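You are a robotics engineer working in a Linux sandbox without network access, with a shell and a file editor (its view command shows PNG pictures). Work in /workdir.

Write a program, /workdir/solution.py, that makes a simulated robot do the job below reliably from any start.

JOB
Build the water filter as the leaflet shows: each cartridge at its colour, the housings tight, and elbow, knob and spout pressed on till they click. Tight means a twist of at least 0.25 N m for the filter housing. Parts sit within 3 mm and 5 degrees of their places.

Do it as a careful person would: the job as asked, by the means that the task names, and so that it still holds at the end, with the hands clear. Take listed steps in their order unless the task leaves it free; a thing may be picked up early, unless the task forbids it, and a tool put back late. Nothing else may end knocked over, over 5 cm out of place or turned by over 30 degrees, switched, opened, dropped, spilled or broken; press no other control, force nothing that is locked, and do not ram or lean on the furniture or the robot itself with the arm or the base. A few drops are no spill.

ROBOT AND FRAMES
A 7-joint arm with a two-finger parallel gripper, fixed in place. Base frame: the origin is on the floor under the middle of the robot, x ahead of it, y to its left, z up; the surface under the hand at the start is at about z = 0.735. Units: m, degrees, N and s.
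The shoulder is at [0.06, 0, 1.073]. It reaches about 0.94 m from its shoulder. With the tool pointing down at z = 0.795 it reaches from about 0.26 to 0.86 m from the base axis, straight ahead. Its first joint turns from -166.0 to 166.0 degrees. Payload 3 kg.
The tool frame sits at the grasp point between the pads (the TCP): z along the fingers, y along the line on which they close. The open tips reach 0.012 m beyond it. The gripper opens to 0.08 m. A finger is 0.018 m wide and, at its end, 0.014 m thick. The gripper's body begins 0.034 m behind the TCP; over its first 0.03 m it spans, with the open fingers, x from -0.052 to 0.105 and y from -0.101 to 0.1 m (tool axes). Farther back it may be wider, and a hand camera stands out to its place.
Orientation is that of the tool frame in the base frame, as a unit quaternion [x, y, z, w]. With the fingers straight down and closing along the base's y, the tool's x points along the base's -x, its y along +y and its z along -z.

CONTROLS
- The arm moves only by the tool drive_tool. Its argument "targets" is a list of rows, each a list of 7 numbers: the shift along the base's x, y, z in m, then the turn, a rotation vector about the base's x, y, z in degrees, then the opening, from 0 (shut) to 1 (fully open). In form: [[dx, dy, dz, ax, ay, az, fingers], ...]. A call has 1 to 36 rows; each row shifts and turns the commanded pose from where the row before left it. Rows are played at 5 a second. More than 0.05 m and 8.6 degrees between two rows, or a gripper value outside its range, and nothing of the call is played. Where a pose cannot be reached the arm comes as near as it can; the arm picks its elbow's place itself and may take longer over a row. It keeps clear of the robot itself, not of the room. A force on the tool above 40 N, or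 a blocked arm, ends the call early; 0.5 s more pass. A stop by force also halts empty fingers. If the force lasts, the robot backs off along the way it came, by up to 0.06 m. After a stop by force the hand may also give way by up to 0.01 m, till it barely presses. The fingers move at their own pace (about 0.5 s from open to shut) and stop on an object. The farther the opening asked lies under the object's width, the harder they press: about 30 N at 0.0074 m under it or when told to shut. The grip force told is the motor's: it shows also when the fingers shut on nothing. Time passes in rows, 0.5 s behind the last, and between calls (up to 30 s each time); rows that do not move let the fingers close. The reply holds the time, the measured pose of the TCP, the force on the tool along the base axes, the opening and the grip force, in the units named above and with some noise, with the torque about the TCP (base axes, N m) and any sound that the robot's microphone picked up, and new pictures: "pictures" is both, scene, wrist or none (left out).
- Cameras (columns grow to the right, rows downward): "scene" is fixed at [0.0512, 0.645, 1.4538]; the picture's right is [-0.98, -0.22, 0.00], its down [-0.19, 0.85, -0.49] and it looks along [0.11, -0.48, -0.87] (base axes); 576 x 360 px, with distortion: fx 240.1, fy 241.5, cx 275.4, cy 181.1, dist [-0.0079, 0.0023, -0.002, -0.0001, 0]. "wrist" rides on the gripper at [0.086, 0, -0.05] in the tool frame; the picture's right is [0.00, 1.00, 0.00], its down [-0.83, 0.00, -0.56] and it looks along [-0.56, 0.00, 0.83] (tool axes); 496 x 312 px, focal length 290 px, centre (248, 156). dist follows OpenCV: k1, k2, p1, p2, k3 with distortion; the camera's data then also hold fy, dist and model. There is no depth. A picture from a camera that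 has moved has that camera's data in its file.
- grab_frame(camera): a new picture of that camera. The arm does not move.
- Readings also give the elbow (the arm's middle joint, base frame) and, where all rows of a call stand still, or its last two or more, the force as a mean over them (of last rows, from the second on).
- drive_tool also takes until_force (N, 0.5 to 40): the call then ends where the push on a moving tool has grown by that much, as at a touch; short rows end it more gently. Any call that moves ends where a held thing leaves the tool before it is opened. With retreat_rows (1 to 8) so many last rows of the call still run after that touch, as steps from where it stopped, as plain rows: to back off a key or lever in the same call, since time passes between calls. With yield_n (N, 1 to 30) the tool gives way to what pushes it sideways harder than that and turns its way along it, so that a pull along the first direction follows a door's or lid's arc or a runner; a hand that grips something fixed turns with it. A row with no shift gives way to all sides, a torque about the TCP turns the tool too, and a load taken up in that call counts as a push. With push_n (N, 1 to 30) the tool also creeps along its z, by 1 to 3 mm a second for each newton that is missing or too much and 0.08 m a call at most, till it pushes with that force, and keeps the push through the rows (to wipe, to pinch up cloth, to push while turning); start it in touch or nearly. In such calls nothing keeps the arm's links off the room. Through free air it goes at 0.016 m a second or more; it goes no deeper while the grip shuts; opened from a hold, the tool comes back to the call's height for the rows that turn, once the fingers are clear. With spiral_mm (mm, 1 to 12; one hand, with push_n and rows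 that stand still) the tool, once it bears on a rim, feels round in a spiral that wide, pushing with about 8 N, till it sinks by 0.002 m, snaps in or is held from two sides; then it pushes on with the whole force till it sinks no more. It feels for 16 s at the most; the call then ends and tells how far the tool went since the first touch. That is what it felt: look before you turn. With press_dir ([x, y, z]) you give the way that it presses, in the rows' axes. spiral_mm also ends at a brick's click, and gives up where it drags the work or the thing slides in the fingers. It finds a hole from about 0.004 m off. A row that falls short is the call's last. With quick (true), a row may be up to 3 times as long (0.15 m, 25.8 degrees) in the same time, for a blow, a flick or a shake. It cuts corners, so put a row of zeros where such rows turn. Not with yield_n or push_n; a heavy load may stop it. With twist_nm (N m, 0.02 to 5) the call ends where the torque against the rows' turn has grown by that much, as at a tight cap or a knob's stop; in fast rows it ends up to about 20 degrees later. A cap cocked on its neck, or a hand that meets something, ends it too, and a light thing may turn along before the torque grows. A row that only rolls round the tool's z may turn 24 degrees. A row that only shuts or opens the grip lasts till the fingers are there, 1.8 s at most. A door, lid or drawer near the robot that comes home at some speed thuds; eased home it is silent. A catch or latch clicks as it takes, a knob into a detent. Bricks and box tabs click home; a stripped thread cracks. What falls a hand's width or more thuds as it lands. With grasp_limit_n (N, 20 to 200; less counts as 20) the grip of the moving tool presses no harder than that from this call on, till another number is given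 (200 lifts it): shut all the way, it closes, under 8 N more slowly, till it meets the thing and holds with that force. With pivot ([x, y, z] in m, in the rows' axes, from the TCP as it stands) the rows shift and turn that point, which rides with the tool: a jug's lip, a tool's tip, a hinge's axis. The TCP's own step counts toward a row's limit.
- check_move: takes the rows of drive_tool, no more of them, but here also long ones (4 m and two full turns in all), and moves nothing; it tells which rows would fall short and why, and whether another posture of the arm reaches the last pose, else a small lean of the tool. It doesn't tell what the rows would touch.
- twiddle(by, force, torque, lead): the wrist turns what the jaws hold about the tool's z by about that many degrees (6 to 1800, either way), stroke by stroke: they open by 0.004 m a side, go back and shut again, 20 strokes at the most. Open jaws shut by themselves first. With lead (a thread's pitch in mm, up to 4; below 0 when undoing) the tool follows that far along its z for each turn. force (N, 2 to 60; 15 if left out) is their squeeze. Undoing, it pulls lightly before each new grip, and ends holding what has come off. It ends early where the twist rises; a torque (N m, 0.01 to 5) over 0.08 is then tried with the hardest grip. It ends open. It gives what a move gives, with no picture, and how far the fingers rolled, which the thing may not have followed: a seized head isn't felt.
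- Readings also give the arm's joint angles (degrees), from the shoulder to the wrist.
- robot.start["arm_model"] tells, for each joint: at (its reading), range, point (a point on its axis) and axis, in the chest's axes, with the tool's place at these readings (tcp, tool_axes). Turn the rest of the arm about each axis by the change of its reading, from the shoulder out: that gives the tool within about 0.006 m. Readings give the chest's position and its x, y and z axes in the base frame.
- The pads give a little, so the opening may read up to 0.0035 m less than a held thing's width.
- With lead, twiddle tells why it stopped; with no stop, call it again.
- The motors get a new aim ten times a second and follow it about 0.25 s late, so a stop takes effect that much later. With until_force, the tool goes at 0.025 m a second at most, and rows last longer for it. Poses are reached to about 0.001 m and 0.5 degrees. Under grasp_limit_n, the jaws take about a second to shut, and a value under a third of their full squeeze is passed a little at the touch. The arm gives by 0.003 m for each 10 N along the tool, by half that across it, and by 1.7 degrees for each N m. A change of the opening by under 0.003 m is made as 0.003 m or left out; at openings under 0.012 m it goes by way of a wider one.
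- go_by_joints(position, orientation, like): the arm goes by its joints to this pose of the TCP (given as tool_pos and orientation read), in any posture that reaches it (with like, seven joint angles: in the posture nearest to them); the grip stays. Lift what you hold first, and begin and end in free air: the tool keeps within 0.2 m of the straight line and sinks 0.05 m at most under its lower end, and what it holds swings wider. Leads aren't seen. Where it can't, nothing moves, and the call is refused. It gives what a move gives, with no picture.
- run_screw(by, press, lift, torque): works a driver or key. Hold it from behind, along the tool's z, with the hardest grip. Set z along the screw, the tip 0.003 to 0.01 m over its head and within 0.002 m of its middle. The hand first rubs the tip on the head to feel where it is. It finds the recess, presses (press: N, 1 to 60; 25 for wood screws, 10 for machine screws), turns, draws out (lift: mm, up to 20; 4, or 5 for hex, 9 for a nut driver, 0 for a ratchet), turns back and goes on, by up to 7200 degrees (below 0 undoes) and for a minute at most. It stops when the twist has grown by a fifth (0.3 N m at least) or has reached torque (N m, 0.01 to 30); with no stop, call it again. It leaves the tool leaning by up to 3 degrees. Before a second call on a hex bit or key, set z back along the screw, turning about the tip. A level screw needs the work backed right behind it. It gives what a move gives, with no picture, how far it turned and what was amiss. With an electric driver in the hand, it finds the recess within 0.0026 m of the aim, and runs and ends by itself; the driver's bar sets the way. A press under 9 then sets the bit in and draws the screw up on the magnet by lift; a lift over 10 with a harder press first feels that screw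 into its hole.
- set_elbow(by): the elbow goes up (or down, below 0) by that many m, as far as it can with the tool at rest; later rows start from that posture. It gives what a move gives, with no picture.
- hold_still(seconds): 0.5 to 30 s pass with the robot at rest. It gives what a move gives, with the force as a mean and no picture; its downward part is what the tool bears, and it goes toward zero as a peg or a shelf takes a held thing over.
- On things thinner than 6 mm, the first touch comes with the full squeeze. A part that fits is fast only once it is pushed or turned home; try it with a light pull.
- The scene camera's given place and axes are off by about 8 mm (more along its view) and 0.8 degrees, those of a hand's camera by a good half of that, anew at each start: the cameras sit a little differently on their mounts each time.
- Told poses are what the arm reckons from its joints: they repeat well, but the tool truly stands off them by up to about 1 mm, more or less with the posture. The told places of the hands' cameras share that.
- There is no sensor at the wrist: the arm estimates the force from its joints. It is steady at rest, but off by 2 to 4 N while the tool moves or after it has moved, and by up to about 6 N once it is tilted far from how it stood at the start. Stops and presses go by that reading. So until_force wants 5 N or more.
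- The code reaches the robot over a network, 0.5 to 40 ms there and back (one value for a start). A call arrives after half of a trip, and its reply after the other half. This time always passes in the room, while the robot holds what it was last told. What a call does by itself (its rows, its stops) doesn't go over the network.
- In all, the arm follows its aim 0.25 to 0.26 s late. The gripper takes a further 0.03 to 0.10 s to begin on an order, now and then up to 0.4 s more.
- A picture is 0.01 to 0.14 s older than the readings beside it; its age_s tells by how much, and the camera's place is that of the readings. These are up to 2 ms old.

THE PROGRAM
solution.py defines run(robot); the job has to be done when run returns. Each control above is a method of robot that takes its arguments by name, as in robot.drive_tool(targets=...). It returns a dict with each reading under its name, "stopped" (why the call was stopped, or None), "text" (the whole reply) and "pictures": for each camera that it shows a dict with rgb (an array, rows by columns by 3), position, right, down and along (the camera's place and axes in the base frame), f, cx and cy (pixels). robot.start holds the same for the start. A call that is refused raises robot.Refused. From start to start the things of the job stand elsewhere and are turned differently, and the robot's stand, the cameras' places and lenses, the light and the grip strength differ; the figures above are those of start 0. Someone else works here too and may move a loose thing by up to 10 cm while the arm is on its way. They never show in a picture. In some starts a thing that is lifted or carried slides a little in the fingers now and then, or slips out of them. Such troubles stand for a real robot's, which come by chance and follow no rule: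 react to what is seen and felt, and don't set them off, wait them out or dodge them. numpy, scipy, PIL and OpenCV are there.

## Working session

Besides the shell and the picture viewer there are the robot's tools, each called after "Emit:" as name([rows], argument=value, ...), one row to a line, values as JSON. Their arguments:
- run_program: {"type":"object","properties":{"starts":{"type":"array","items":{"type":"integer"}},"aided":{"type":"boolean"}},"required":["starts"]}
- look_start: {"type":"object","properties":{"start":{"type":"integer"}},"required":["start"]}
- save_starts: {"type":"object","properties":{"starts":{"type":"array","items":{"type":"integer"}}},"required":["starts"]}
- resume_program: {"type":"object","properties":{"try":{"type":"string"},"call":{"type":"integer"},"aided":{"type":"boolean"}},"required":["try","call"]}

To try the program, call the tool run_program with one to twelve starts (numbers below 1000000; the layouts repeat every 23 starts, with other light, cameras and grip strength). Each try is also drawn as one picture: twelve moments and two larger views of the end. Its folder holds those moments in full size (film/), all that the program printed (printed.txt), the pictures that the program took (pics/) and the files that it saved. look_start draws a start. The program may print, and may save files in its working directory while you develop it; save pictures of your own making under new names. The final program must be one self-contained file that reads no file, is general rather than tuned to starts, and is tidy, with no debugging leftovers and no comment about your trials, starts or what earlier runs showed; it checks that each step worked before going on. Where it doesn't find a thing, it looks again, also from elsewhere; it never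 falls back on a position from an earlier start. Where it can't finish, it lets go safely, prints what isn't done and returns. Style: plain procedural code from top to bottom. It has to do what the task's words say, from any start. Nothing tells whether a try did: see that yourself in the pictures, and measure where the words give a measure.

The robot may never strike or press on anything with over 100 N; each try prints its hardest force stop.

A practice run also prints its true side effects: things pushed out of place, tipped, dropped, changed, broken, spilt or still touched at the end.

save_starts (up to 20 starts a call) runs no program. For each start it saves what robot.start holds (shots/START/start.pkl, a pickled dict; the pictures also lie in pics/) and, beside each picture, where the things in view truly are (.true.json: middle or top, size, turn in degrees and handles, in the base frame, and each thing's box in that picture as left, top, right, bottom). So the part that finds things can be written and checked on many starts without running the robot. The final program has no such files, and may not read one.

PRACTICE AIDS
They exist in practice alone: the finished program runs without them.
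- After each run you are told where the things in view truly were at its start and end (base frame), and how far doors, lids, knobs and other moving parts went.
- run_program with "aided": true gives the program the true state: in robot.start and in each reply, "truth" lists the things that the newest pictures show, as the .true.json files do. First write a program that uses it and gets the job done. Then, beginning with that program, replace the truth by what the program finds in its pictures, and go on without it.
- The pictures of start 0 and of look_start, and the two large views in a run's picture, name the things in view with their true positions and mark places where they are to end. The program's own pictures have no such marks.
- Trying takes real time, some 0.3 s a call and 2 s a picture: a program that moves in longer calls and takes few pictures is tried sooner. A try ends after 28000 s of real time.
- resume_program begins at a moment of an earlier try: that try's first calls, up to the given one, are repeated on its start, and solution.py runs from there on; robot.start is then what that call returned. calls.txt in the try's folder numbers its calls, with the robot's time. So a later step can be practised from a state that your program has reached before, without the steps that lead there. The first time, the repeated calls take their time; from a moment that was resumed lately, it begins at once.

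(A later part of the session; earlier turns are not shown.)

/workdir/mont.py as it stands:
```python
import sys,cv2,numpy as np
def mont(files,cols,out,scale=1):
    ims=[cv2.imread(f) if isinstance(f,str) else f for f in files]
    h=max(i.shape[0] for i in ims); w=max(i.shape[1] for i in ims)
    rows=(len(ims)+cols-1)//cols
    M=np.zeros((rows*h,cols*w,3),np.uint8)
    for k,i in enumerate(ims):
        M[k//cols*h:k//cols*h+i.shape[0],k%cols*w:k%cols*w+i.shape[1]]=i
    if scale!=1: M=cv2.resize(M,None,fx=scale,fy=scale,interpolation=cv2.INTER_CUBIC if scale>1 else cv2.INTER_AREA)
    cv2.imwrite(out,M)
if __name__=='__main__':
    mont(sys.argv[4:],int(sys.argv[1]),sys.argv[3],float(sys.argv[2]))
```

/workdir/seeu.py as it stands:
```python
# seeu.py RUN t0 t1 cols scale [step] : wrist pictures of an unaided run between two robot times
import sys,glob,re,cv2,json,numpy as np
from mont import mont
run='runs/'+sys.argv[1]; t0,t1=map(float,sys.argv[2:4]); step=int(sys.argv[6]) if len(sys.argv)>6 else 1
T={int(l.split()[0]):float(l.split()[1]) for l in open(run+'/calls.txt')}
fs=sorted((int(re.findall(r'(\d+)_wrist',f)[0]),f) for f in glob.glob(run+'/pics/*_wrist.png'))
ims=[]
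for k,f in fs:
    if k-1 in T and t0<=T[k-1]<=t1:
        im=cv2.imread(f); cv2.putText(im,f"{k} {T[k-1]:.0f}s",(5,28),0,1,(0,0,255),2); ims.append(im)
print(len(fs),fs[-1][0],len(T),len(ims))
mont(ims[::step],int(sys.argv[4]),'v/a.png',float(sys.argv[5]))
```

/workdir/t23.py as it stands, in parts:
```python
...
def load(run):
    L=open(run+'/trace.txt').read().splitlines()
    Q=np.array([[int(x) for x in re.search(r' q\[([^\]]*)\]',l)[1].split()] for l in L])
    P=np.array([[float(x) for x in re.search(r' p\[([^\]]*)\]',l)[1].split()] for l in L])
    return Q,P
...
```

View /workdir/v/a.png

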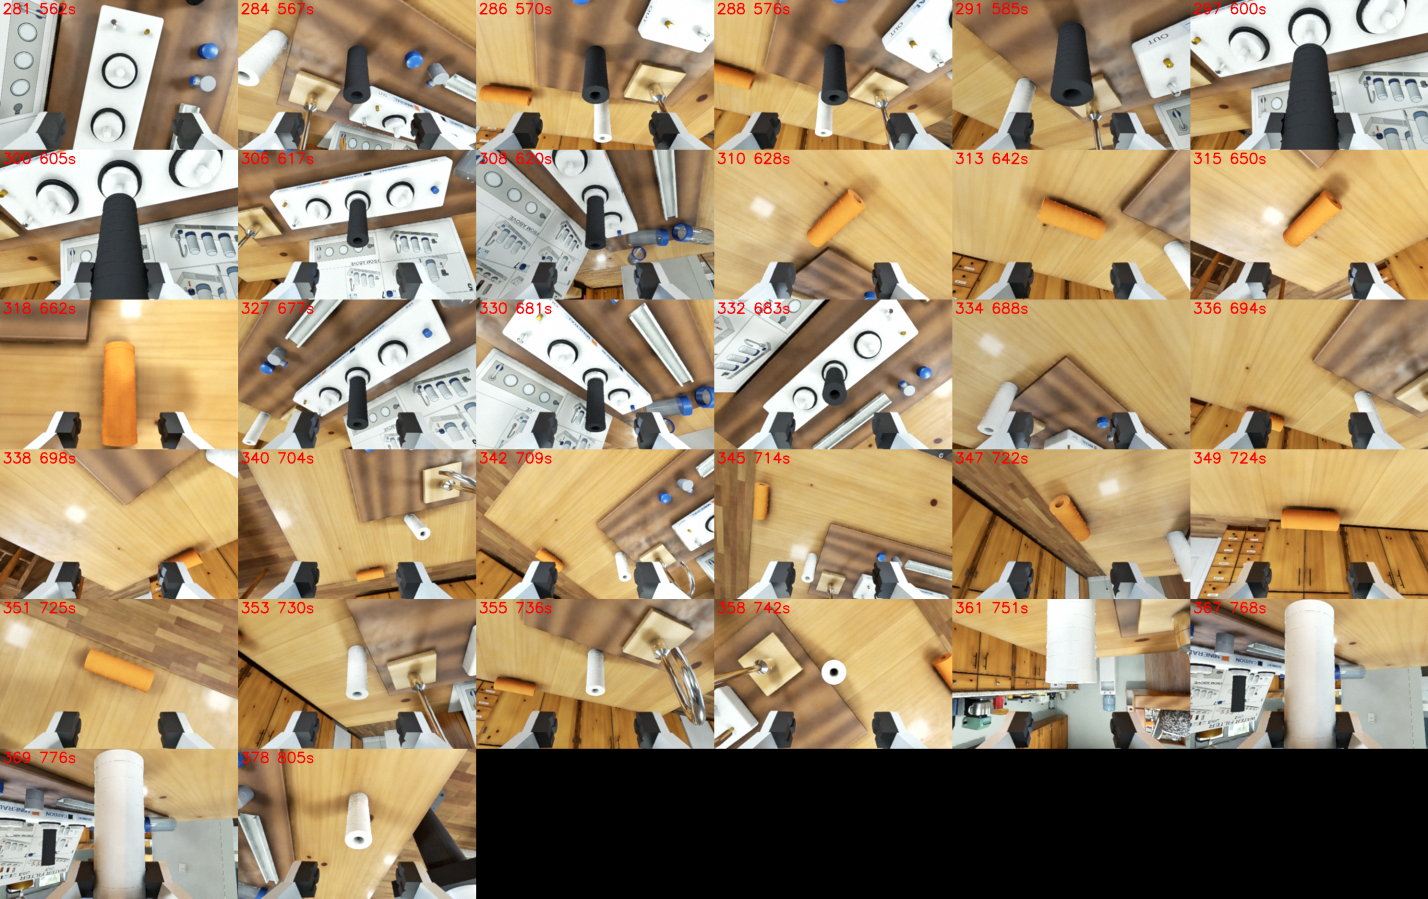

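```bash
cd /workdir && cat src/70_planning.py
```

```text
# ---------------------------------------------------------------------------- planning

KEYED = ('elbow', 'spout')
WALL = 7.5
HAND_ROOM = 120.0


def holds(places, yaws, tilts, width, backs=(0,), cost=0.0, steepest=-1, frame=np.eye(4)):
    """Ways to hold a part; those that lean no more than steepest will do for fitting it."""
    return [{'pose': shift(*place) @ frame @ turn(z=yaw) @ turn(y=tilt) @ DOWN @ shift(z=-back), 'width': width,
             'cost': cost + back / 10, 'final': abs(tilt) <= steepest}
            for place in places for yaw in yaws for tilt in tilts for back in backs]


def ways_to_hold(kind):
    near, far = range(-25, 26, 5), [tilt for tilt in range(-140, 141, 10) if abs(tilt) > 25]
    if kind == 'seal':
        return (holds([(0, 24.5, 3)], (0, 180), range(-40, 41, 5), WALL, (6, 8, 10), steepest=40) +
                holds([(0, 0, 3)], [0], range(-80, 81, 5), 55, (2, 5, 8, 10), steepest=40))
    if kind in CARTRIDGES:
        steep = [tilt for tilt in range(-145, 146, 5) if abs(tilt) > 35]
        return (holds([(0, 0, 79)], [0], [*near, *far], 33.4, (0, 4), steepest=40) +
                holds([(0, 0, 64), (0, 0, 49), (0, 0, 18)], [0], far, 33.4, (0, 4), cost=0.2) +
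                holds([(0, 0, 88)], [0], steep, 33.4, (4, 8), cost=3) +
                holds([(0, 0, 49)], [0], (-100, -90, -80, 80, 90, 100), 33.4, (7, 9), cost=4))
    if kind == 'housing':
        return (holds([(0, 0, 103)], [0], near, 52, steepest=25) +
                holds([(0, 0, 92), (0, 0, 33)], [0], far, 52, (0, 5), cost=0.6) +
                holds([(0, 0, 11)], [0], [tilt for tilt in far if abs(tilt) > 90], 57, (0, 5), cost=1) +
                holds([(0, 0, 75), (0, 0, 58)], [0], far, 52, (0, 5)))
    if kind == 'knob':
        return (holds([(0, 0, 14.5), (0, 0, 16.5)], [0], range(-40, 41, 5), 26.4, steepest=30) +
                holds([(0, 0, 4), (0, 0, 10), (0, 0, 16)], [0], (-150, *far, 150), 26.4, (0, 5), cost=1))
    if kind == 'elbow':
        yaws = [side + yaw for side in (0, 180) for yaw in range(-30, 31, 10)]
        tilts = [side * tilt for side in (-1, 1) for tilt in range(30, 127, 6)]
        lengthwise = [hold for skew in (-13, -7, 0, 7, 13)
                      for hold in holds([carry(turn(z=skew), (-5.5, 0, 23.6))], (skew - 90, skew + 90), tilts, 37.5,
                                        [6], cost=0.5 + abs(skew) / 50)]
        return (holds([(0, 0, 24.5)], yaws, range(-55, 56, 5), 26, steepest=55) + lengthwise +
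                holds([(0, 0, 22)], (0, 180), (-66, -60, 60, 66), 26, [5], cost=0.5) +
                holds([(0, 0, 5)], range(0, 360, 20), (-140, -130, 130, 140), 26, [4], cost=1) +
                holds([(0, 0, 15.5)], (0, 180), range(0, 360, 15), 31, [5], cost=0.5, frame=turn(x=90)))
    flat = [side * tilt for side in (-1, 1) for tilt in range(50, 131, 10)]
    return (holds([on_bend(70), on_bend(90)], (-90, 90), range(-35, 36, 5), 10, [-3], steepest=35) +
            holds([(0, 0, 55), (0, 0, 80), (0, 0, 105)], (0, 180), flat, 10, (6, 8, 10, 12), cost=3) +
            holds([(0, 0, 16)], (-20, 0, 20, 160, 180, 200), flat[::2], 25, (2, 5, 9), cost=3) +
            [hold for angle in (30, 70, 110, 150, 180)
             for hold in holds([on_bend(angle)], (0, 180), flat[::2], 10, (8, 10, 12), cost=4, frame=turn(x=angle))])


def grips_for(kind, further=()):
    """The ways to hold a part in which the hand doesn't foul it; one for fitting also has to show its foot."""
    grips, shape = [], SHAPES[kind]
    for grip in (*ways_to_hold(kind), *further):
        pads = np.stack(grid((-9, -4, 0, 4, 9), np.array([-1, 1]) * (grip['width'] / 2 + 2), range(-20, 13, 4)), 1)
        palm, fingers = [gaps(carry(grip['pose'], points), shape).min() for points in (BODY_POINTS, pads)]
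        camera = grip['pose'] @ CAMERA_MOUNT
        foot = (shape[0]['half'][0] + 1) * unit(camera[:3, 3] * [1, 1, 0])
        in_picture = angle_between(foot - camera[:3, 3], camera[:3, 2]) < 25.5
        shown = in_picture and not hidden(camera[:3, 3], foot[None], shape, 0)[0]
        blind = not shown and (kind == 'spout' or kind == 'housing' and camera[2, 3] > 140)
        if palm > 4.5 and (fingers > 0.1 or grip['width'] == WALL):
            grips.append(dict(grip, final=grip['final'] and (shown or kind in (*KEYED, 'seal')),
                              cost=grip['cost'] + 2.5 * blind))
    return {key: np.array([grip[key] for grip in grips]) for key in grips[0]}


def raised(tools, distance):
    """Tool poses drawn back as nearly upward as the part between the fingers allows."""
    closing = tools[..., :3, 1]
    return shift(*(distance * unit(UP - closing[..., 2:] * closing)).T) @ tools


def on_peg(kind, pose):
    """Whether a part is the spout and stands up, as it does only on a peg."""
    return kind == 'spout' and pose[2, 2] > 0.9


def in_the_way(job, part):
    """What the hand has to miss when it grips a part; lying parts count as thinner, since they roll aside."""
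    rolling = [thing for thing in things_but(job, part) if thing['kind'] in LENGTHS and abs(thing['pose'][2, 2]) < 0.3]
    thinner = [dict(solid, half=(solid['half'][0] - 2.5, solid['half'][1])) for solid in solids_of(rolling)]
    return obstacles(job, part, *rolling) + thinner


def efforts(tools, widths, solids, lift):
    """How awkward it is to grip or let go at each tool pose and to rise from it; infinite where it can't be done."""
    shape, widths = tools.shape[:-2], np.broadcast_to(widths, tools.shape[:-2]).ravel()
    tools = tools.reshape(-1, 4, 4)
    tilt, slope = angle_between(tools[:, :3, 2], -UP), np.abs(tools[:, 2, 1])
    load = np.maximum(strain(tools), strain(shift(z=lift) @ tools))
    costs = np.full(len(tools), np.inf)
    for width in np.unique(widths):
        chosen = np.flatnonzero((widths == width) & (load < 0.95) & (tilt < 95) & (slope < 0.5))
        tips = np.vstack([finger_points(width + 7), finger_points(width)])
        if len(chosen):
            fingers = clearance(tools[chosen], solids, tips)
            chosen, fingers = chosen[fingers > 0.7], fingers[fingers > 0.7]
        if len(chosen):
            body = np.min([clearance(raised(tools[chosen], d), solids, BODY_POINTS) for d in (0, 35, 75)], 0)
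            costs[chosen] = np.where(body > 3.5, 1.5 * ramp(body, 14, 3) + ramp(fingers, 5, 0), np.inf)
    costs += 2 * load ** 2 + (tilt / 60) ** 2 + 4 * slope + np.abs(posture(tools)['roll']) / 400
    return costs.reshape(shape)


def repeats(part, tools, within=12):
    """A cost for each tool pose that has been tried on a part in vain."""
    flat = tools.reshape(-1, 4, 4)
    return sum(2.5 * (separation(flat, miss) < within).reshape(tools.shape[:-2]) for miss in part['misses'])


def alike_poses(kind, pose):
    """All the poses in which a part would look the same."""
    if kind in KEYED:
        return pose[None]
    if abs(pose[2, 2]) < 0.998:
        pose = pose @ turn(z=heading(pose[2, :3]))
    poses = pose @ SPINS
    return np.vstack([poses, poses @ shift(z=LENGTHS[kind]) @ turn(x=180)]) if kind in (*CARTRIDGES, 'seal') else poses


def free_spots(job, part):
    """Level, open places on the board or the table before it, the handiest first."""
    board = first_of(job, 'board')
    spots = carry(board['pose'], np.stack(grid(np.arange(-400, 401, 40), np.arange(-290, 100, 30), [0]), 1))
    around = spots[:, None] + 65 * SPINS[::4, :3, 0]
    heights = ground_height(job, around.reshape(-1, 3)).reshape(len(spots), -1)
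    spots[:, 2], around[..., 2] = heights[:, 0], heights
    masks = [view['free'] for view in job['survey']]
    wood = belief(job, job['survey'], masks, 'pine', around).min(1)
    room = gaps(spots, solids_of(things_but(job, part, board)))
    usable = (np.ptp(heights, axis=1) < 1) & (room > 70) & ((heights[:, 0] > TABLE) | (wood > 0.35))
    ways = [np.linalg.norm(spots - place, axis=1) for place in (middle_of(part), middle_of(job['base']))]
    costs = np.abs(np.hypot(*(spots - SHOULDER)[:, :2].T) - 520) - 2 * np.minimum(room, 170) + 0.25 * sum(ways)
    chosen = []
    for spot in spots[usable][np.argsort(costs[usable])]:
        if all(np.linalg.norm(spot - other) > 130 for other in chosen):
            chosen.append(spot)
    return chosen[:3]


def stops_for(job, part):
    """Lots of poses in which a part can be put down, the best lot first; alike poses share a row."""
    kind, beside = part['kind'], solids_of(things_but(job, part, first_of(job, 'board')))
    pegs = first_of(job, 'stand')['pose'] @ shift(z=13), job['base']['pose'] @ shift(157, 24, SLAB + 3)
    lots = [(peg @ SPINS)[gaps(carry(peg @ SPINS, NOZZLE), beside) > 35, None] for peg in pegs if kind == 'spout']
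    for spot in free_spots(job, part):
        ways = [shift(*spot) @ way for way in resting_ways(kind)]
        if kind == 'spout':
            lying = np.vstack(ways)[::3]
            lots += [lying[gaps(carry(lying, points_on(kind)), beside).min(1) > 15, None]]
        elif kind == 'elbow':
            lots += [ways[0][::2, None], np.vstack(ways[1:3])[::3, None], ways[3][::3, None]]
        else:
            lots += [(ways[0] @ SPINS)[None]]
            if kind != 'seal':
                lots += [ways[1][::2, None] @ turn(z=[0, 180])]
    return [lot for lot in lots if len(lot)]


def with_leans(kind, stops):
    """Adds to each row of stops the leaning poses from which a squat part, once let go, falls into that stop."""
    if kind not in ('knob', 'elbow'):
        return stops
    angle, middle = 30 if kind == 'knob' and stops[0, 0, 2, 2] > 0.9 else 16, shift(z=LENGTHS[kind] / 2)
    axes = np.eye(3)[[k for k in range(kind == 'knob', 2) if abs(stops[0, 0, 2, k]) < 0.5]]
    leans = middle @ turn(*angle * np.vstack([axes, -axes]).T) @ inverse(middle)
    ground = carry(stops[0, 0], points_on(kind))[:, 2].min()
    return np.hstack([stops, *[shift(z=ground) @ on_ground(kind, stops @ lean) for lean in leans]])


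def with_swivels(costs, poses):
    """The least cost of going on from each pose of the spout on a peg, if it may first be turned to another."""
    turns = angle_between(poses[:, None, :3, 0], poses[:, :3, 0])
    return (costs + turns / 8 + 4 * (turns > 1)).min(1)


def plan_move(job, part, seat, lift):
    """The best way to bring a part to its seat, or else to a stop from which it can be taken further; or None.

    A free seal would be squashed by a grip across it, so it is first taken by its wall and hung round its post.
    """
    kind, solids = part['kind'], in_the_way(job, part)
    grips, poses, seats = grips_for(kind), alike_poses(kind, part['pose']), alike_poses(kind, seat)[:len(SPINS)]
    tools, widths, final = poses[:, None] @ grips['pose'], grips['width'], grips['final']
    picking = efforts(tools, widths, solids, 40) + grips['cost'] + repeats(part, tools)
    hung = kind == 'seal' and np.linalg.norm((middle_of(part) - seat[:3, 3])[:2]) < 21
    if kind == 'seal':
        final = final & ((widths == WALL) != hung)
        seats = seats if hung else seats @ shift(0, 10, 11)
    if not np.isfinite(picking).any():
        return None
    placing = np.full((len(seats), len(final)), np.inf)
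    placing[:, final] = efforts(seats[:, None] @ grips['pose'][final], widths[final], solids, lift)
    ahead, goals, direct, tables = placing.min(0), seats[placing.argmin(0)], final & (widths != WALL), []
    for stops in [] if hung else stops_for(job, part):
        if (picking + ahead).min() < 6 + 5 * len(tables):
            break
        releases = with_leans(kind, stops)
        table = efforts(releases[:, :, None] @ grips['pose'], widths, solids, 40)
        if on_peg(kind, stops[0, 0]):
            table[..., ~final & (grips['pose'][:, 2, 3] > 120)] = np.inf
        tables.append((releases, stops.shape[1], table))
        for releases, settled, table in tables * 3:
            onward = (table[:, :settled] + grips['cost'] + ahead).min((1, 2))
            if on_peg(kind, releases[0, 0]) and releases[0, 0, 2, 3] < BOARD + SLAB:
                onward = with_swivels(onward, releases[:, 0])
            leaning = np.arange(table.shape[1]) >= settled
            through = (table + (onward[:, None] + 2 + leaning)[..., None]).reshape(-1, len(final))
            better = through.min(0) < ahead
            ahead[better], direct[better] = through.min(0)[better], False
            goals[better] = releases.reshape(-1, 4, 4)[through.argmin(0)[better]]
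    spin, index = np.unravel_index(np.argmin(picking + ahead), picking.shape)
    plan = {'cost': picking[spin, index] + ahead[index], 'part': part, 'pose': poses[spin], 'tool': tools[spin, index],
            'width': widths[index], 'goal': goals[index], 'direct': direct[index], 'rough': False}
    return plan if np.isfinite(plan['cost']) else None


def plan_fetch(job, part):
    """A plan to take a hemmed-in part to a free place, in whatever way the fingers fit round it; or None."""
    middle, low = middle_of(part), heights_of(part)[0]
    spots = [spot for spot in free_spots(job, part) if np.linalg.norm(spot - middle) > 70]
    yaws, tilts, backs = grid(np.arange(0, 360, 10), np.arange(-45, 46, 15), (0, 6, 10))
    spans = (carry(part['pose'], points_on(part['kind'])) - middle) @ turn(z=yaws)[:, :3, 1].T
    centred = shift(*middle) @ turn(z=yaws) @ shift(y=(spans.min(0) + spans.max(0)) / 2)
    tools = centred @ turn(y=tilts) @ DOWN @ shift(z=-backs)
    widths, solids = 2 * np.ceil(np.ptp(spans, axis=0) / 2), in_the_way(job, part)
    costs = efforts(tools, widths, solids, 40) + widths / 10 + backs / 10 + repeats(part, tools)
    palm = gaps(carry(tools, BODY_POINTS), solids_of([part])).min(1)
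    fitting = np.flatnonzero(np.isfinite(costs) & (widths < 68) & (palm > 4))
    if not len(fitting) or not spots:
        return None
    moves = np.vstack([shift(*spot) @ SPINS[::4] @ shift(*-middle[:2], -low) for spot in spots[:2]])
    costs = costs[fitting] + efforts(moves[:, None] @ tools[fitting], widths[fitting], solids, 40)
    move, index = np.unravel_index(np.argmin(costs), costs.shape)
    plan = {'cost': costs[move, index], 'part': part, 'pose': part['pose'], 'tool': tools[fitting[index]],
            'width': widths[fitting[index]], 'goal': moves[move] @ part['pose'], 'direct': False, 'rough': True}
    return plan if np.isfinite(plan['cost']) else None


def nozzle_room(poses, seat):
    """How far the nozzle of a spout is from the axis of a seat."""
    return np.linalg.norm((carry(poses, NOZZLE) - seat[:3, 3])[..., :2], axis=-1)


def crowding(seat, poses):
    """What it costs to have the spout in each pose while the hand works over a seat."""
    rooms = nozzle_room(poses, seat)
    return np.where(rooms > HAND_ROOM + 10, -np.minimum(rooms, 160) / 30, np.inf)


def unhandiness(job, spout, seat, poses):
    """What it costs to take the spout to its seat from each pose on a peg."""
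    grips, solids = grips_for('spout'), in_the_way(job, spout)
    costs = efforts(np.vstack([[seat], poses])[:, None] @ grips['pose'][grips['final']], 10, solids, 40)
    return with_swivels((costs[0] + costs[1:]).min(1), poses)


def plan_swivel(job, spout, cost_of):
    """A plan to turn the spout on its peg to a pose that costs less, by a function of poses; or None."""
    grips = grips_for('spout', holds([NOZZLE + 8 * UP], range(210, 331, 15), (25, 35, 45, 55, 65), 10, [2], cost=2))
    peg, angles = shift(*spout['pose'][:3, 3]), np.arange(-120, 121)
    poses = peg @ turn(z=angles) @ inverse(peg) @ spout['pose']
    tools = poses[::10, None] @ grips['pose']
    costs = efforts(tools, grips['width'], in_the_way(job, spout), 40) + grips['cost'] + repeats(spout, tools)
    ends, plans = cost_of(poses[::10]), []
    for last in np.flatnonzero(ends < ends[len(ends) // 2]):
        way = np.linspace(len(angles) // 2, 10 * last, len(angles)).astype(int)
        totals = costs[np.unique(way // 10)].max(0) + ends[last] + abs(angles[way[-1]]) / 100
        path = poses[way] @ grips['pose'][np.argmin(totals)]
        plans.append({'cost': totals.min(), 'part': spout, 'pose': spout['pose'], 'tool': path[0], 'path': path,
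                      'width': grips['width'][np.argmin(totals)], 'direct': False, 'rough': False})
    return min((plan for plan in plans if np.isfinite(plan['cost'])), key=lambda plan: plan['cost'], default=None)


def plan_push(job, part):
    """Two tool poses between which the shut fingers can push a hemmed-in part towards more room; or None."""
    body = carry(part['pose'], points_on(part['kind']))
    low, top = heights_of(part)
    beside = solids_of(things_but(job, part, first_of(job, 'board')))
    yaws, tilts = grid((0, 90, 180, 270), (-40, -20, 0, 20, 40))
    starts, ends, costs = [], [], []
    for spin in SPINS[::2]:
        way = spin[:3, 0]
        for level, length in zip(*grid((low - 1, (low + top) / 2, top - 10), (40, 80))):
            rooms = gaps(body + np.linspace(0, length, 6)[:, None, None] * way, beside).min(1)
            touched = body[body[:, 2] > level]
            middle = touched.mean(0)
            reaches = np.linalg.norm(middle + np.outer((0, length), way) - SHOULDER, axis=1)
            if rooms.min() > min(rooms[0], 0) - 1 and reaches[1] < max(reaches[0] - 10, 850):
                tips = middle + way * (((touched - middle) @ way).min() - 20) + UP * (level - middle[2])
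                tools = shift(*tips) @ spin @ turn(z=yaws) @ turn(y=tilts) @ DOWN @ shift(z=-12)
                starts += list(tools)
                ends += list(shift(*way * (length + 10)) @ tools)
                costs += [length / 40 - min(rooms[-1], 45) / 8] * len(tools)
    if not costs:
        return None
    starts, ends = np.array(starts), np.array(ends)
    middles = shift(*((ends - starts)[:, :3, 3] / 2).T) @ starts
    effort = efforts(np.array([starts, middles, ends]), 0, obstacles(job, part), 40).max(0)
    costs = costs + effort + repeats(part, starts, 40)
    best = np.argmin(costs)
    return (starts[best], ends[best]) if np.isfinite(costs[best]) else None
```

```bash
cd /workdir && python - <<'EOF'
import glob,re,json
run='runs/056_start230'
T={int(l.split()[0]):(float(l.split()[1]),l.split()[3]) for l in open(run+'/calls.txt')}
ks=sorted(int(re.findall(r'(\d+)_wrist',f)[0]) for f in glob.glob(run+'/pics/*_wrist.png'))
print(len(ks)); print([(a,b,T.get(a,(0,))[0]) for a,b in zip(ks,ks[1:]) if b-a>10])
print(open(run+'/pics/%03d_wrist.json'%ks[5]).read()[:600])
EOF
python seeu.py 056_start230 1300 1770 8 0.36
```

```text
194
[(326, 376, 747.1), (425, 475, 961.7), (564, 613, 1300.6), (739, 754, 1681.7)]
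{"position": [0.443, 0.4922, 1.0944], "right": [-0.9402, -0.3406, 0.0028], "down": [-0.2944, 0.8168, 0.4961], "along": [-0.1713, 0.4657, -0.8682], "f": 290.4, "cx": 248.0, "cy": 156.0, "age_s": 0.023}
194 850 792 44
```

View /workdir/v/a.png

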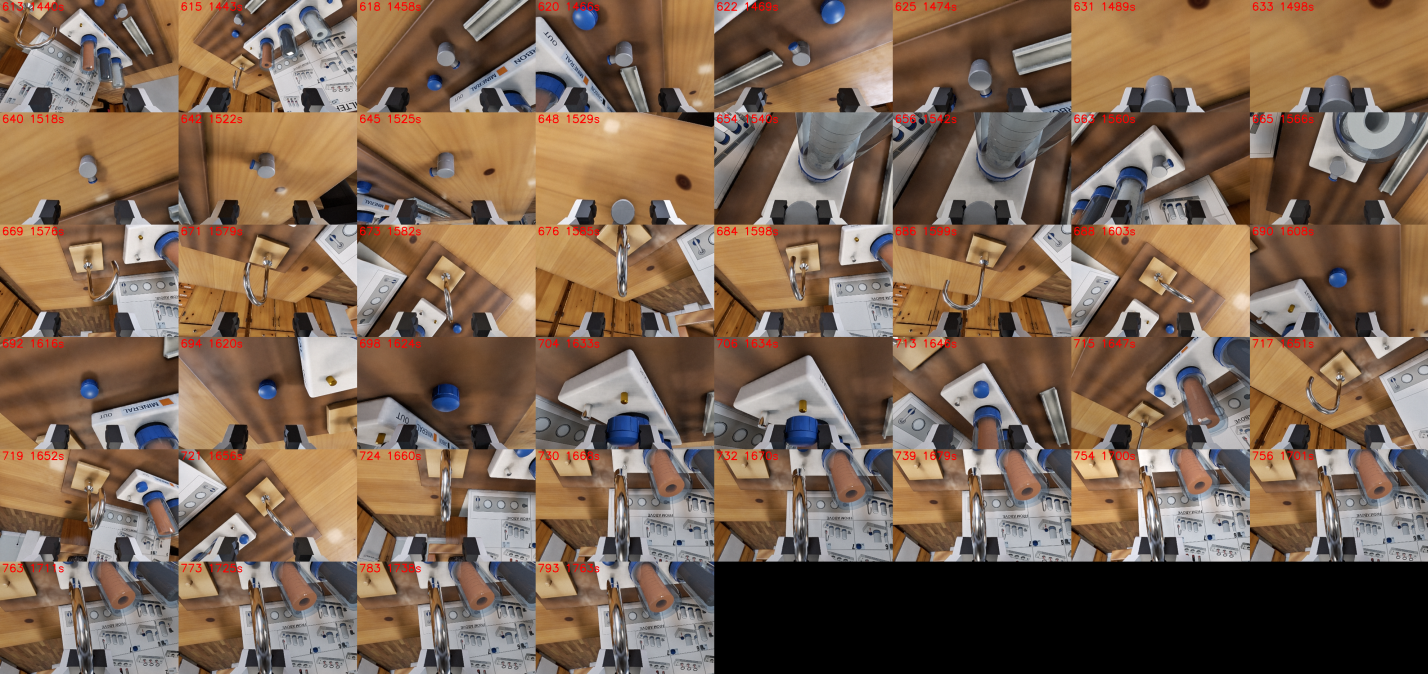

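```bash
cd /workdir && python - <<'EOF'
import glob,re,json,cv2,numpy as np
from mont import mont
run='runs/056_start230'
fs=sorted((int(re.findall(r'(\d+)_wrist',f)[0]),f) for f in glob.glob(run+'/pics/*_wrist.png'))
ims=[]
for k,f in fs:
    if k>=724:
        j=json.load(open(f[:-3]+'json')); print(k,j['position'],j['along'])
        im=cv2.imread(f); im=cv2.resize(im[0:200,130:400],None,fx=1.3,fy=1.3); cv2.putText(im,str(k),(5,25),0,.8,(0,0,255),2); ims.append(im)
mont(ims,4,'v/a.png',1)
EOF
tail -75 runs/056_start230/calls.txt | awk '{printf "%s:%s ", $1,$2}'
```

```text
724 [0.777, 0.1982, 0.9754] [0.5431, 0.6201, -0.5662]
730 [0.6867, 0.308, 1.0141] [0.5356, 0.5353, -0.6532]
732 [0.6857, 0.3078, 1.0033] [0.5357, 0.5351, -0.6533]
739 [0.6882, 0.3077, 1.0016] [0.5135, 0.5611, -0.6491]
754 [0.6883, 0.3059, 1.0122] [0.4944, 0.5848, -0.6431]
756 [0.6869, 0.3059, 1.003] [0.494, 0.5849, -0.6433]
763 [0.6899, 0.3061, 1.0007] [0.4476, 0.6259, -0.6387]
773 [0.6893, 0.3044, 1.0002] [0.46, 0.6148, -0.6407]
783 [0.688, 0.3088, 1.0004] [0.4669, 0.608, -0.6421]
793 [0.6859, 0.3061, 1.0001] [0.4727, 0.6017, -0.6438]
802 [0.6877, 0.3064, 1.0113] [0.4804, 0.6019, -0.6378]
804 [0.6879, 0.3064, 1.0017] [0.4803, 0.6021, -0.6378]
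811 [0.6888, 0.3073, 0.9989] [0.4837, 0.6062, -0.6313]
821 [0.6888, 0.3053, 0.999] [0.4854, 0.6029, -0.6331]
831 [0.6878, 0.3088, 0.9992] [0.4893, 0.5992, -0.6338]
841 [0.6855, 0.3068, 0.9982] [0.4943, 0.5948, -0.634]
848 [0.6137, 0.4029, 1.0369] [0.6422, -0.011, -0.7665]
850 [0.7757, 0.2047, 1.0065] [0.0085, 0.7634, -0.6458]
718:1652.3 719:1654.9 720:1655.8 721:1656.6 722:1659.2 723:1660.1 724:1660.8 725:1661.7 726:1664.2 727:1665.1 728:1665.8 729:1668.4 730:1669.3 731:1670.0 732:1672.4 733:1673.3 734:1674.1 735:1674.9 736:1677.5 737:1678.4 738:1679.1 739:1681.7 740:1683.2 741:1684.1 742:1684.9 743:1685.8 744:1686.5 745:1687.5 746:1690.5 747:1691.4 748:1692.1 749:1694.7 750:1695.7 751:1696.4 752:1697.3 753:1699.8 754:1700.7 755:1701.4 756:1704.1 757:1705.1 758:1705.8 759:1708.3 760:1709.3 761:1710.0 762:1710.8 763:1713.5 764:1714.5 765:1715.2 766:1717.8 767:1718.7 768:1719.5 769:1722.1 770:1723.0 771:1723.7 772:1724.7 773:1727.1 774:1728.0 775:1728.8 776:1731.4 777:1732.3 778:1733.0 779:1735.7 780:1736.7 781:1737.4 782:1738.3 783:1742.5 784:1746.4 785:1748.2 786:1749.5 787:1752.4 788:1753.1 789:1757.1 790:1757.8 791:1759.1 792:1763.4 
```

View /workdir/v/a.png

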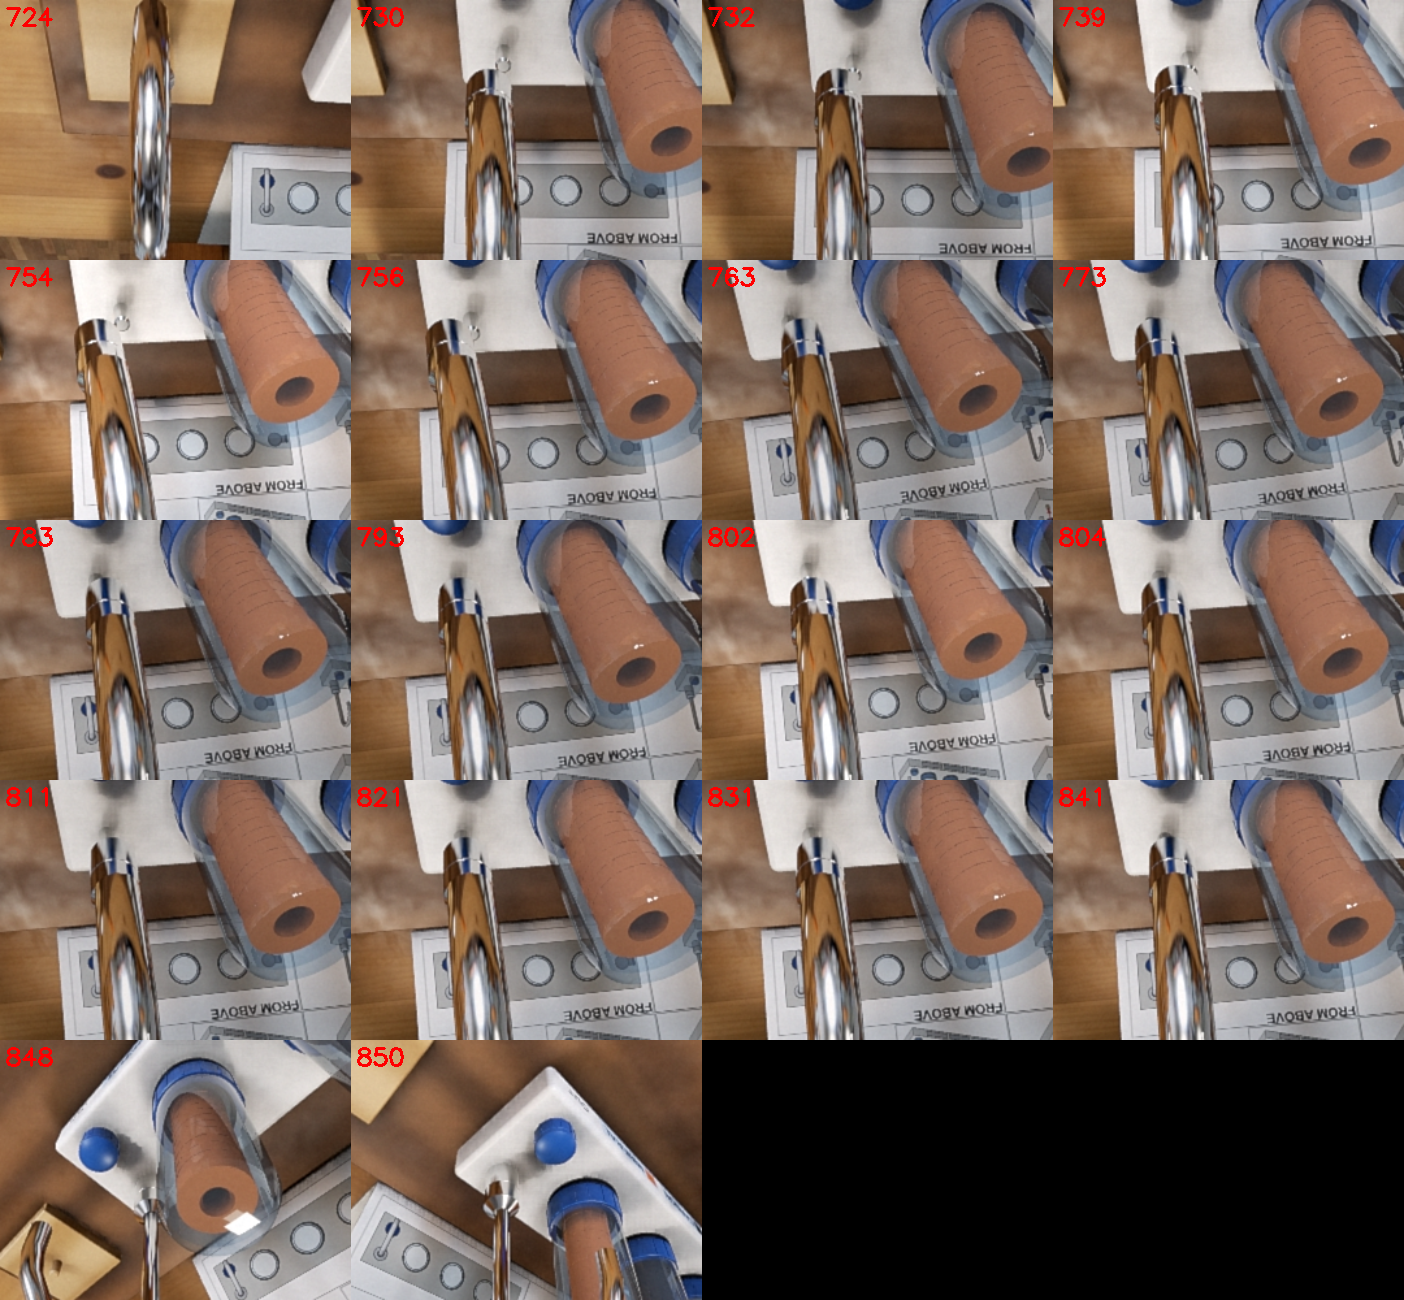

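```bash
cd /workdir && for r in $(ls -d runs/04[4-9]_* runs/05[2-5]_*); do [ -f $r/out.txt ] && echo "$r $(grep -c "('spout'.*direct" $r/out.txt) $(grep -c 'insert failed spout' $r/out.txt)"; done | awk '{a+=$2;b+=$3} END{print "spout insertions",a,"failed attempts",b}'; cmp solution.py final_v4.py && echo same; wc -l solution.py; grep -n "open(\|pickle\|truth\|DEBUG" solution.py; for s in 223 224 225 226 227 228 229 230 231 232 233 234; do echo $s $(grep -c Slipped runs/056_start$s/printed.txt) $(tail -1 runs/056_start$s/printed.txt); done
```

```text
spout insertions 26 failed attempts 9
same
2088 solution.py
223 0 The water filter is built.
224 1 The water filter is built.
225 0 The water filter is built.
226 2 Not done: mineral, housing, housing, housing, elbow, knob, spout
227 1 The water filter is built.
228 1 The water filter is built.
229 1 The water filter is built.
230 0 The water filter is built.
231 0 The water filter is built.
232 0 The water filter is built.
233 2 The water filter is built.
234 0 The water filter is built.
```

View /workdir/runs/056_start233/film.png

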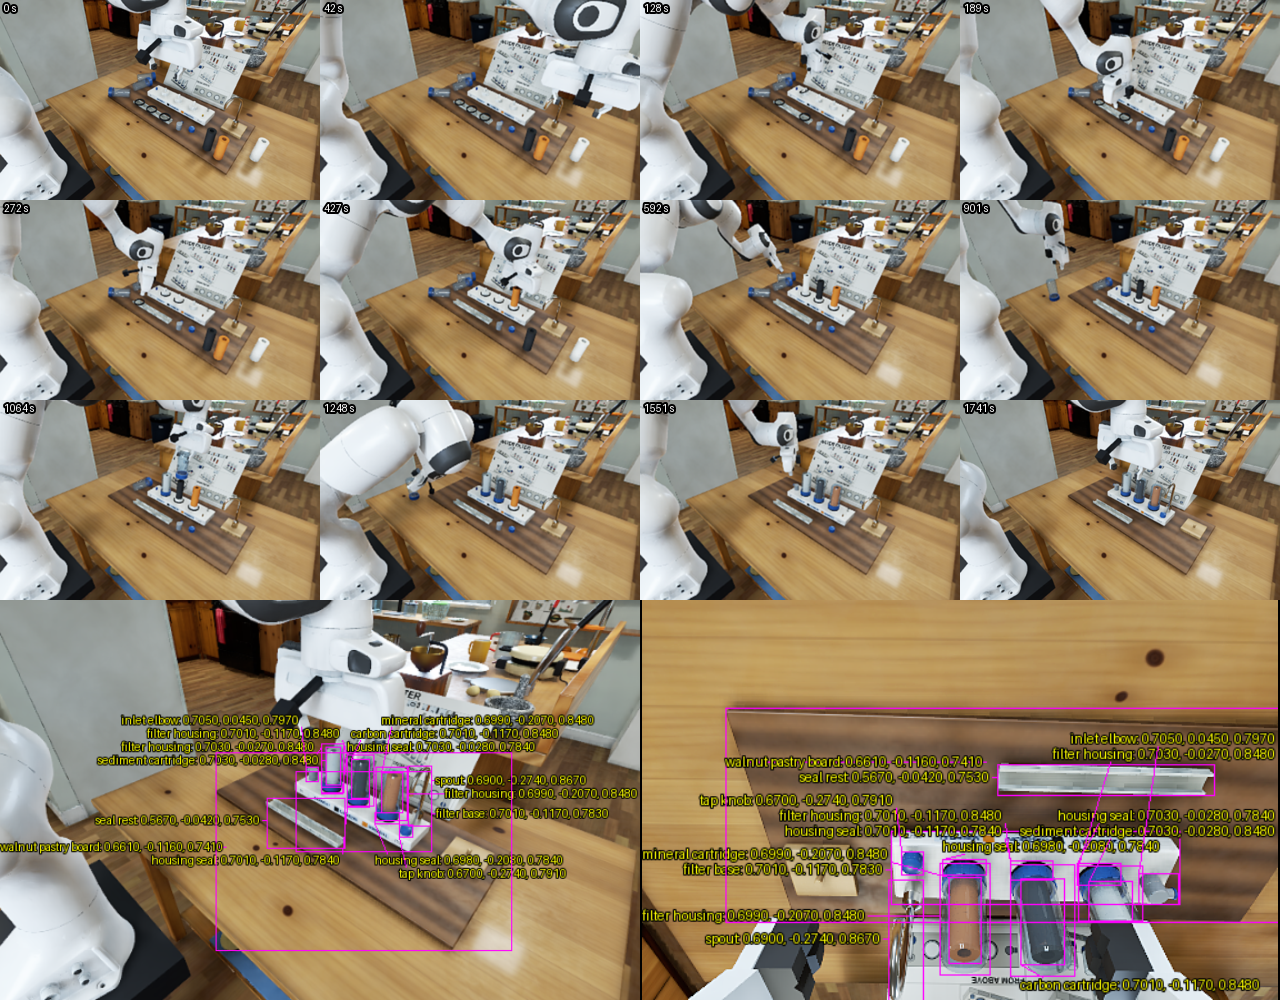

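```bash
cd /workdir && cmp solution.py final_v4.py && echo same && python3 -m py_compile solution.py && echo compiles && wc -l solution.py && grep -nE "open\(|pickle|np\.load|imread|imwrite|truth" solution.py | head
```

```text
same
compiles
2088 solution.py
```

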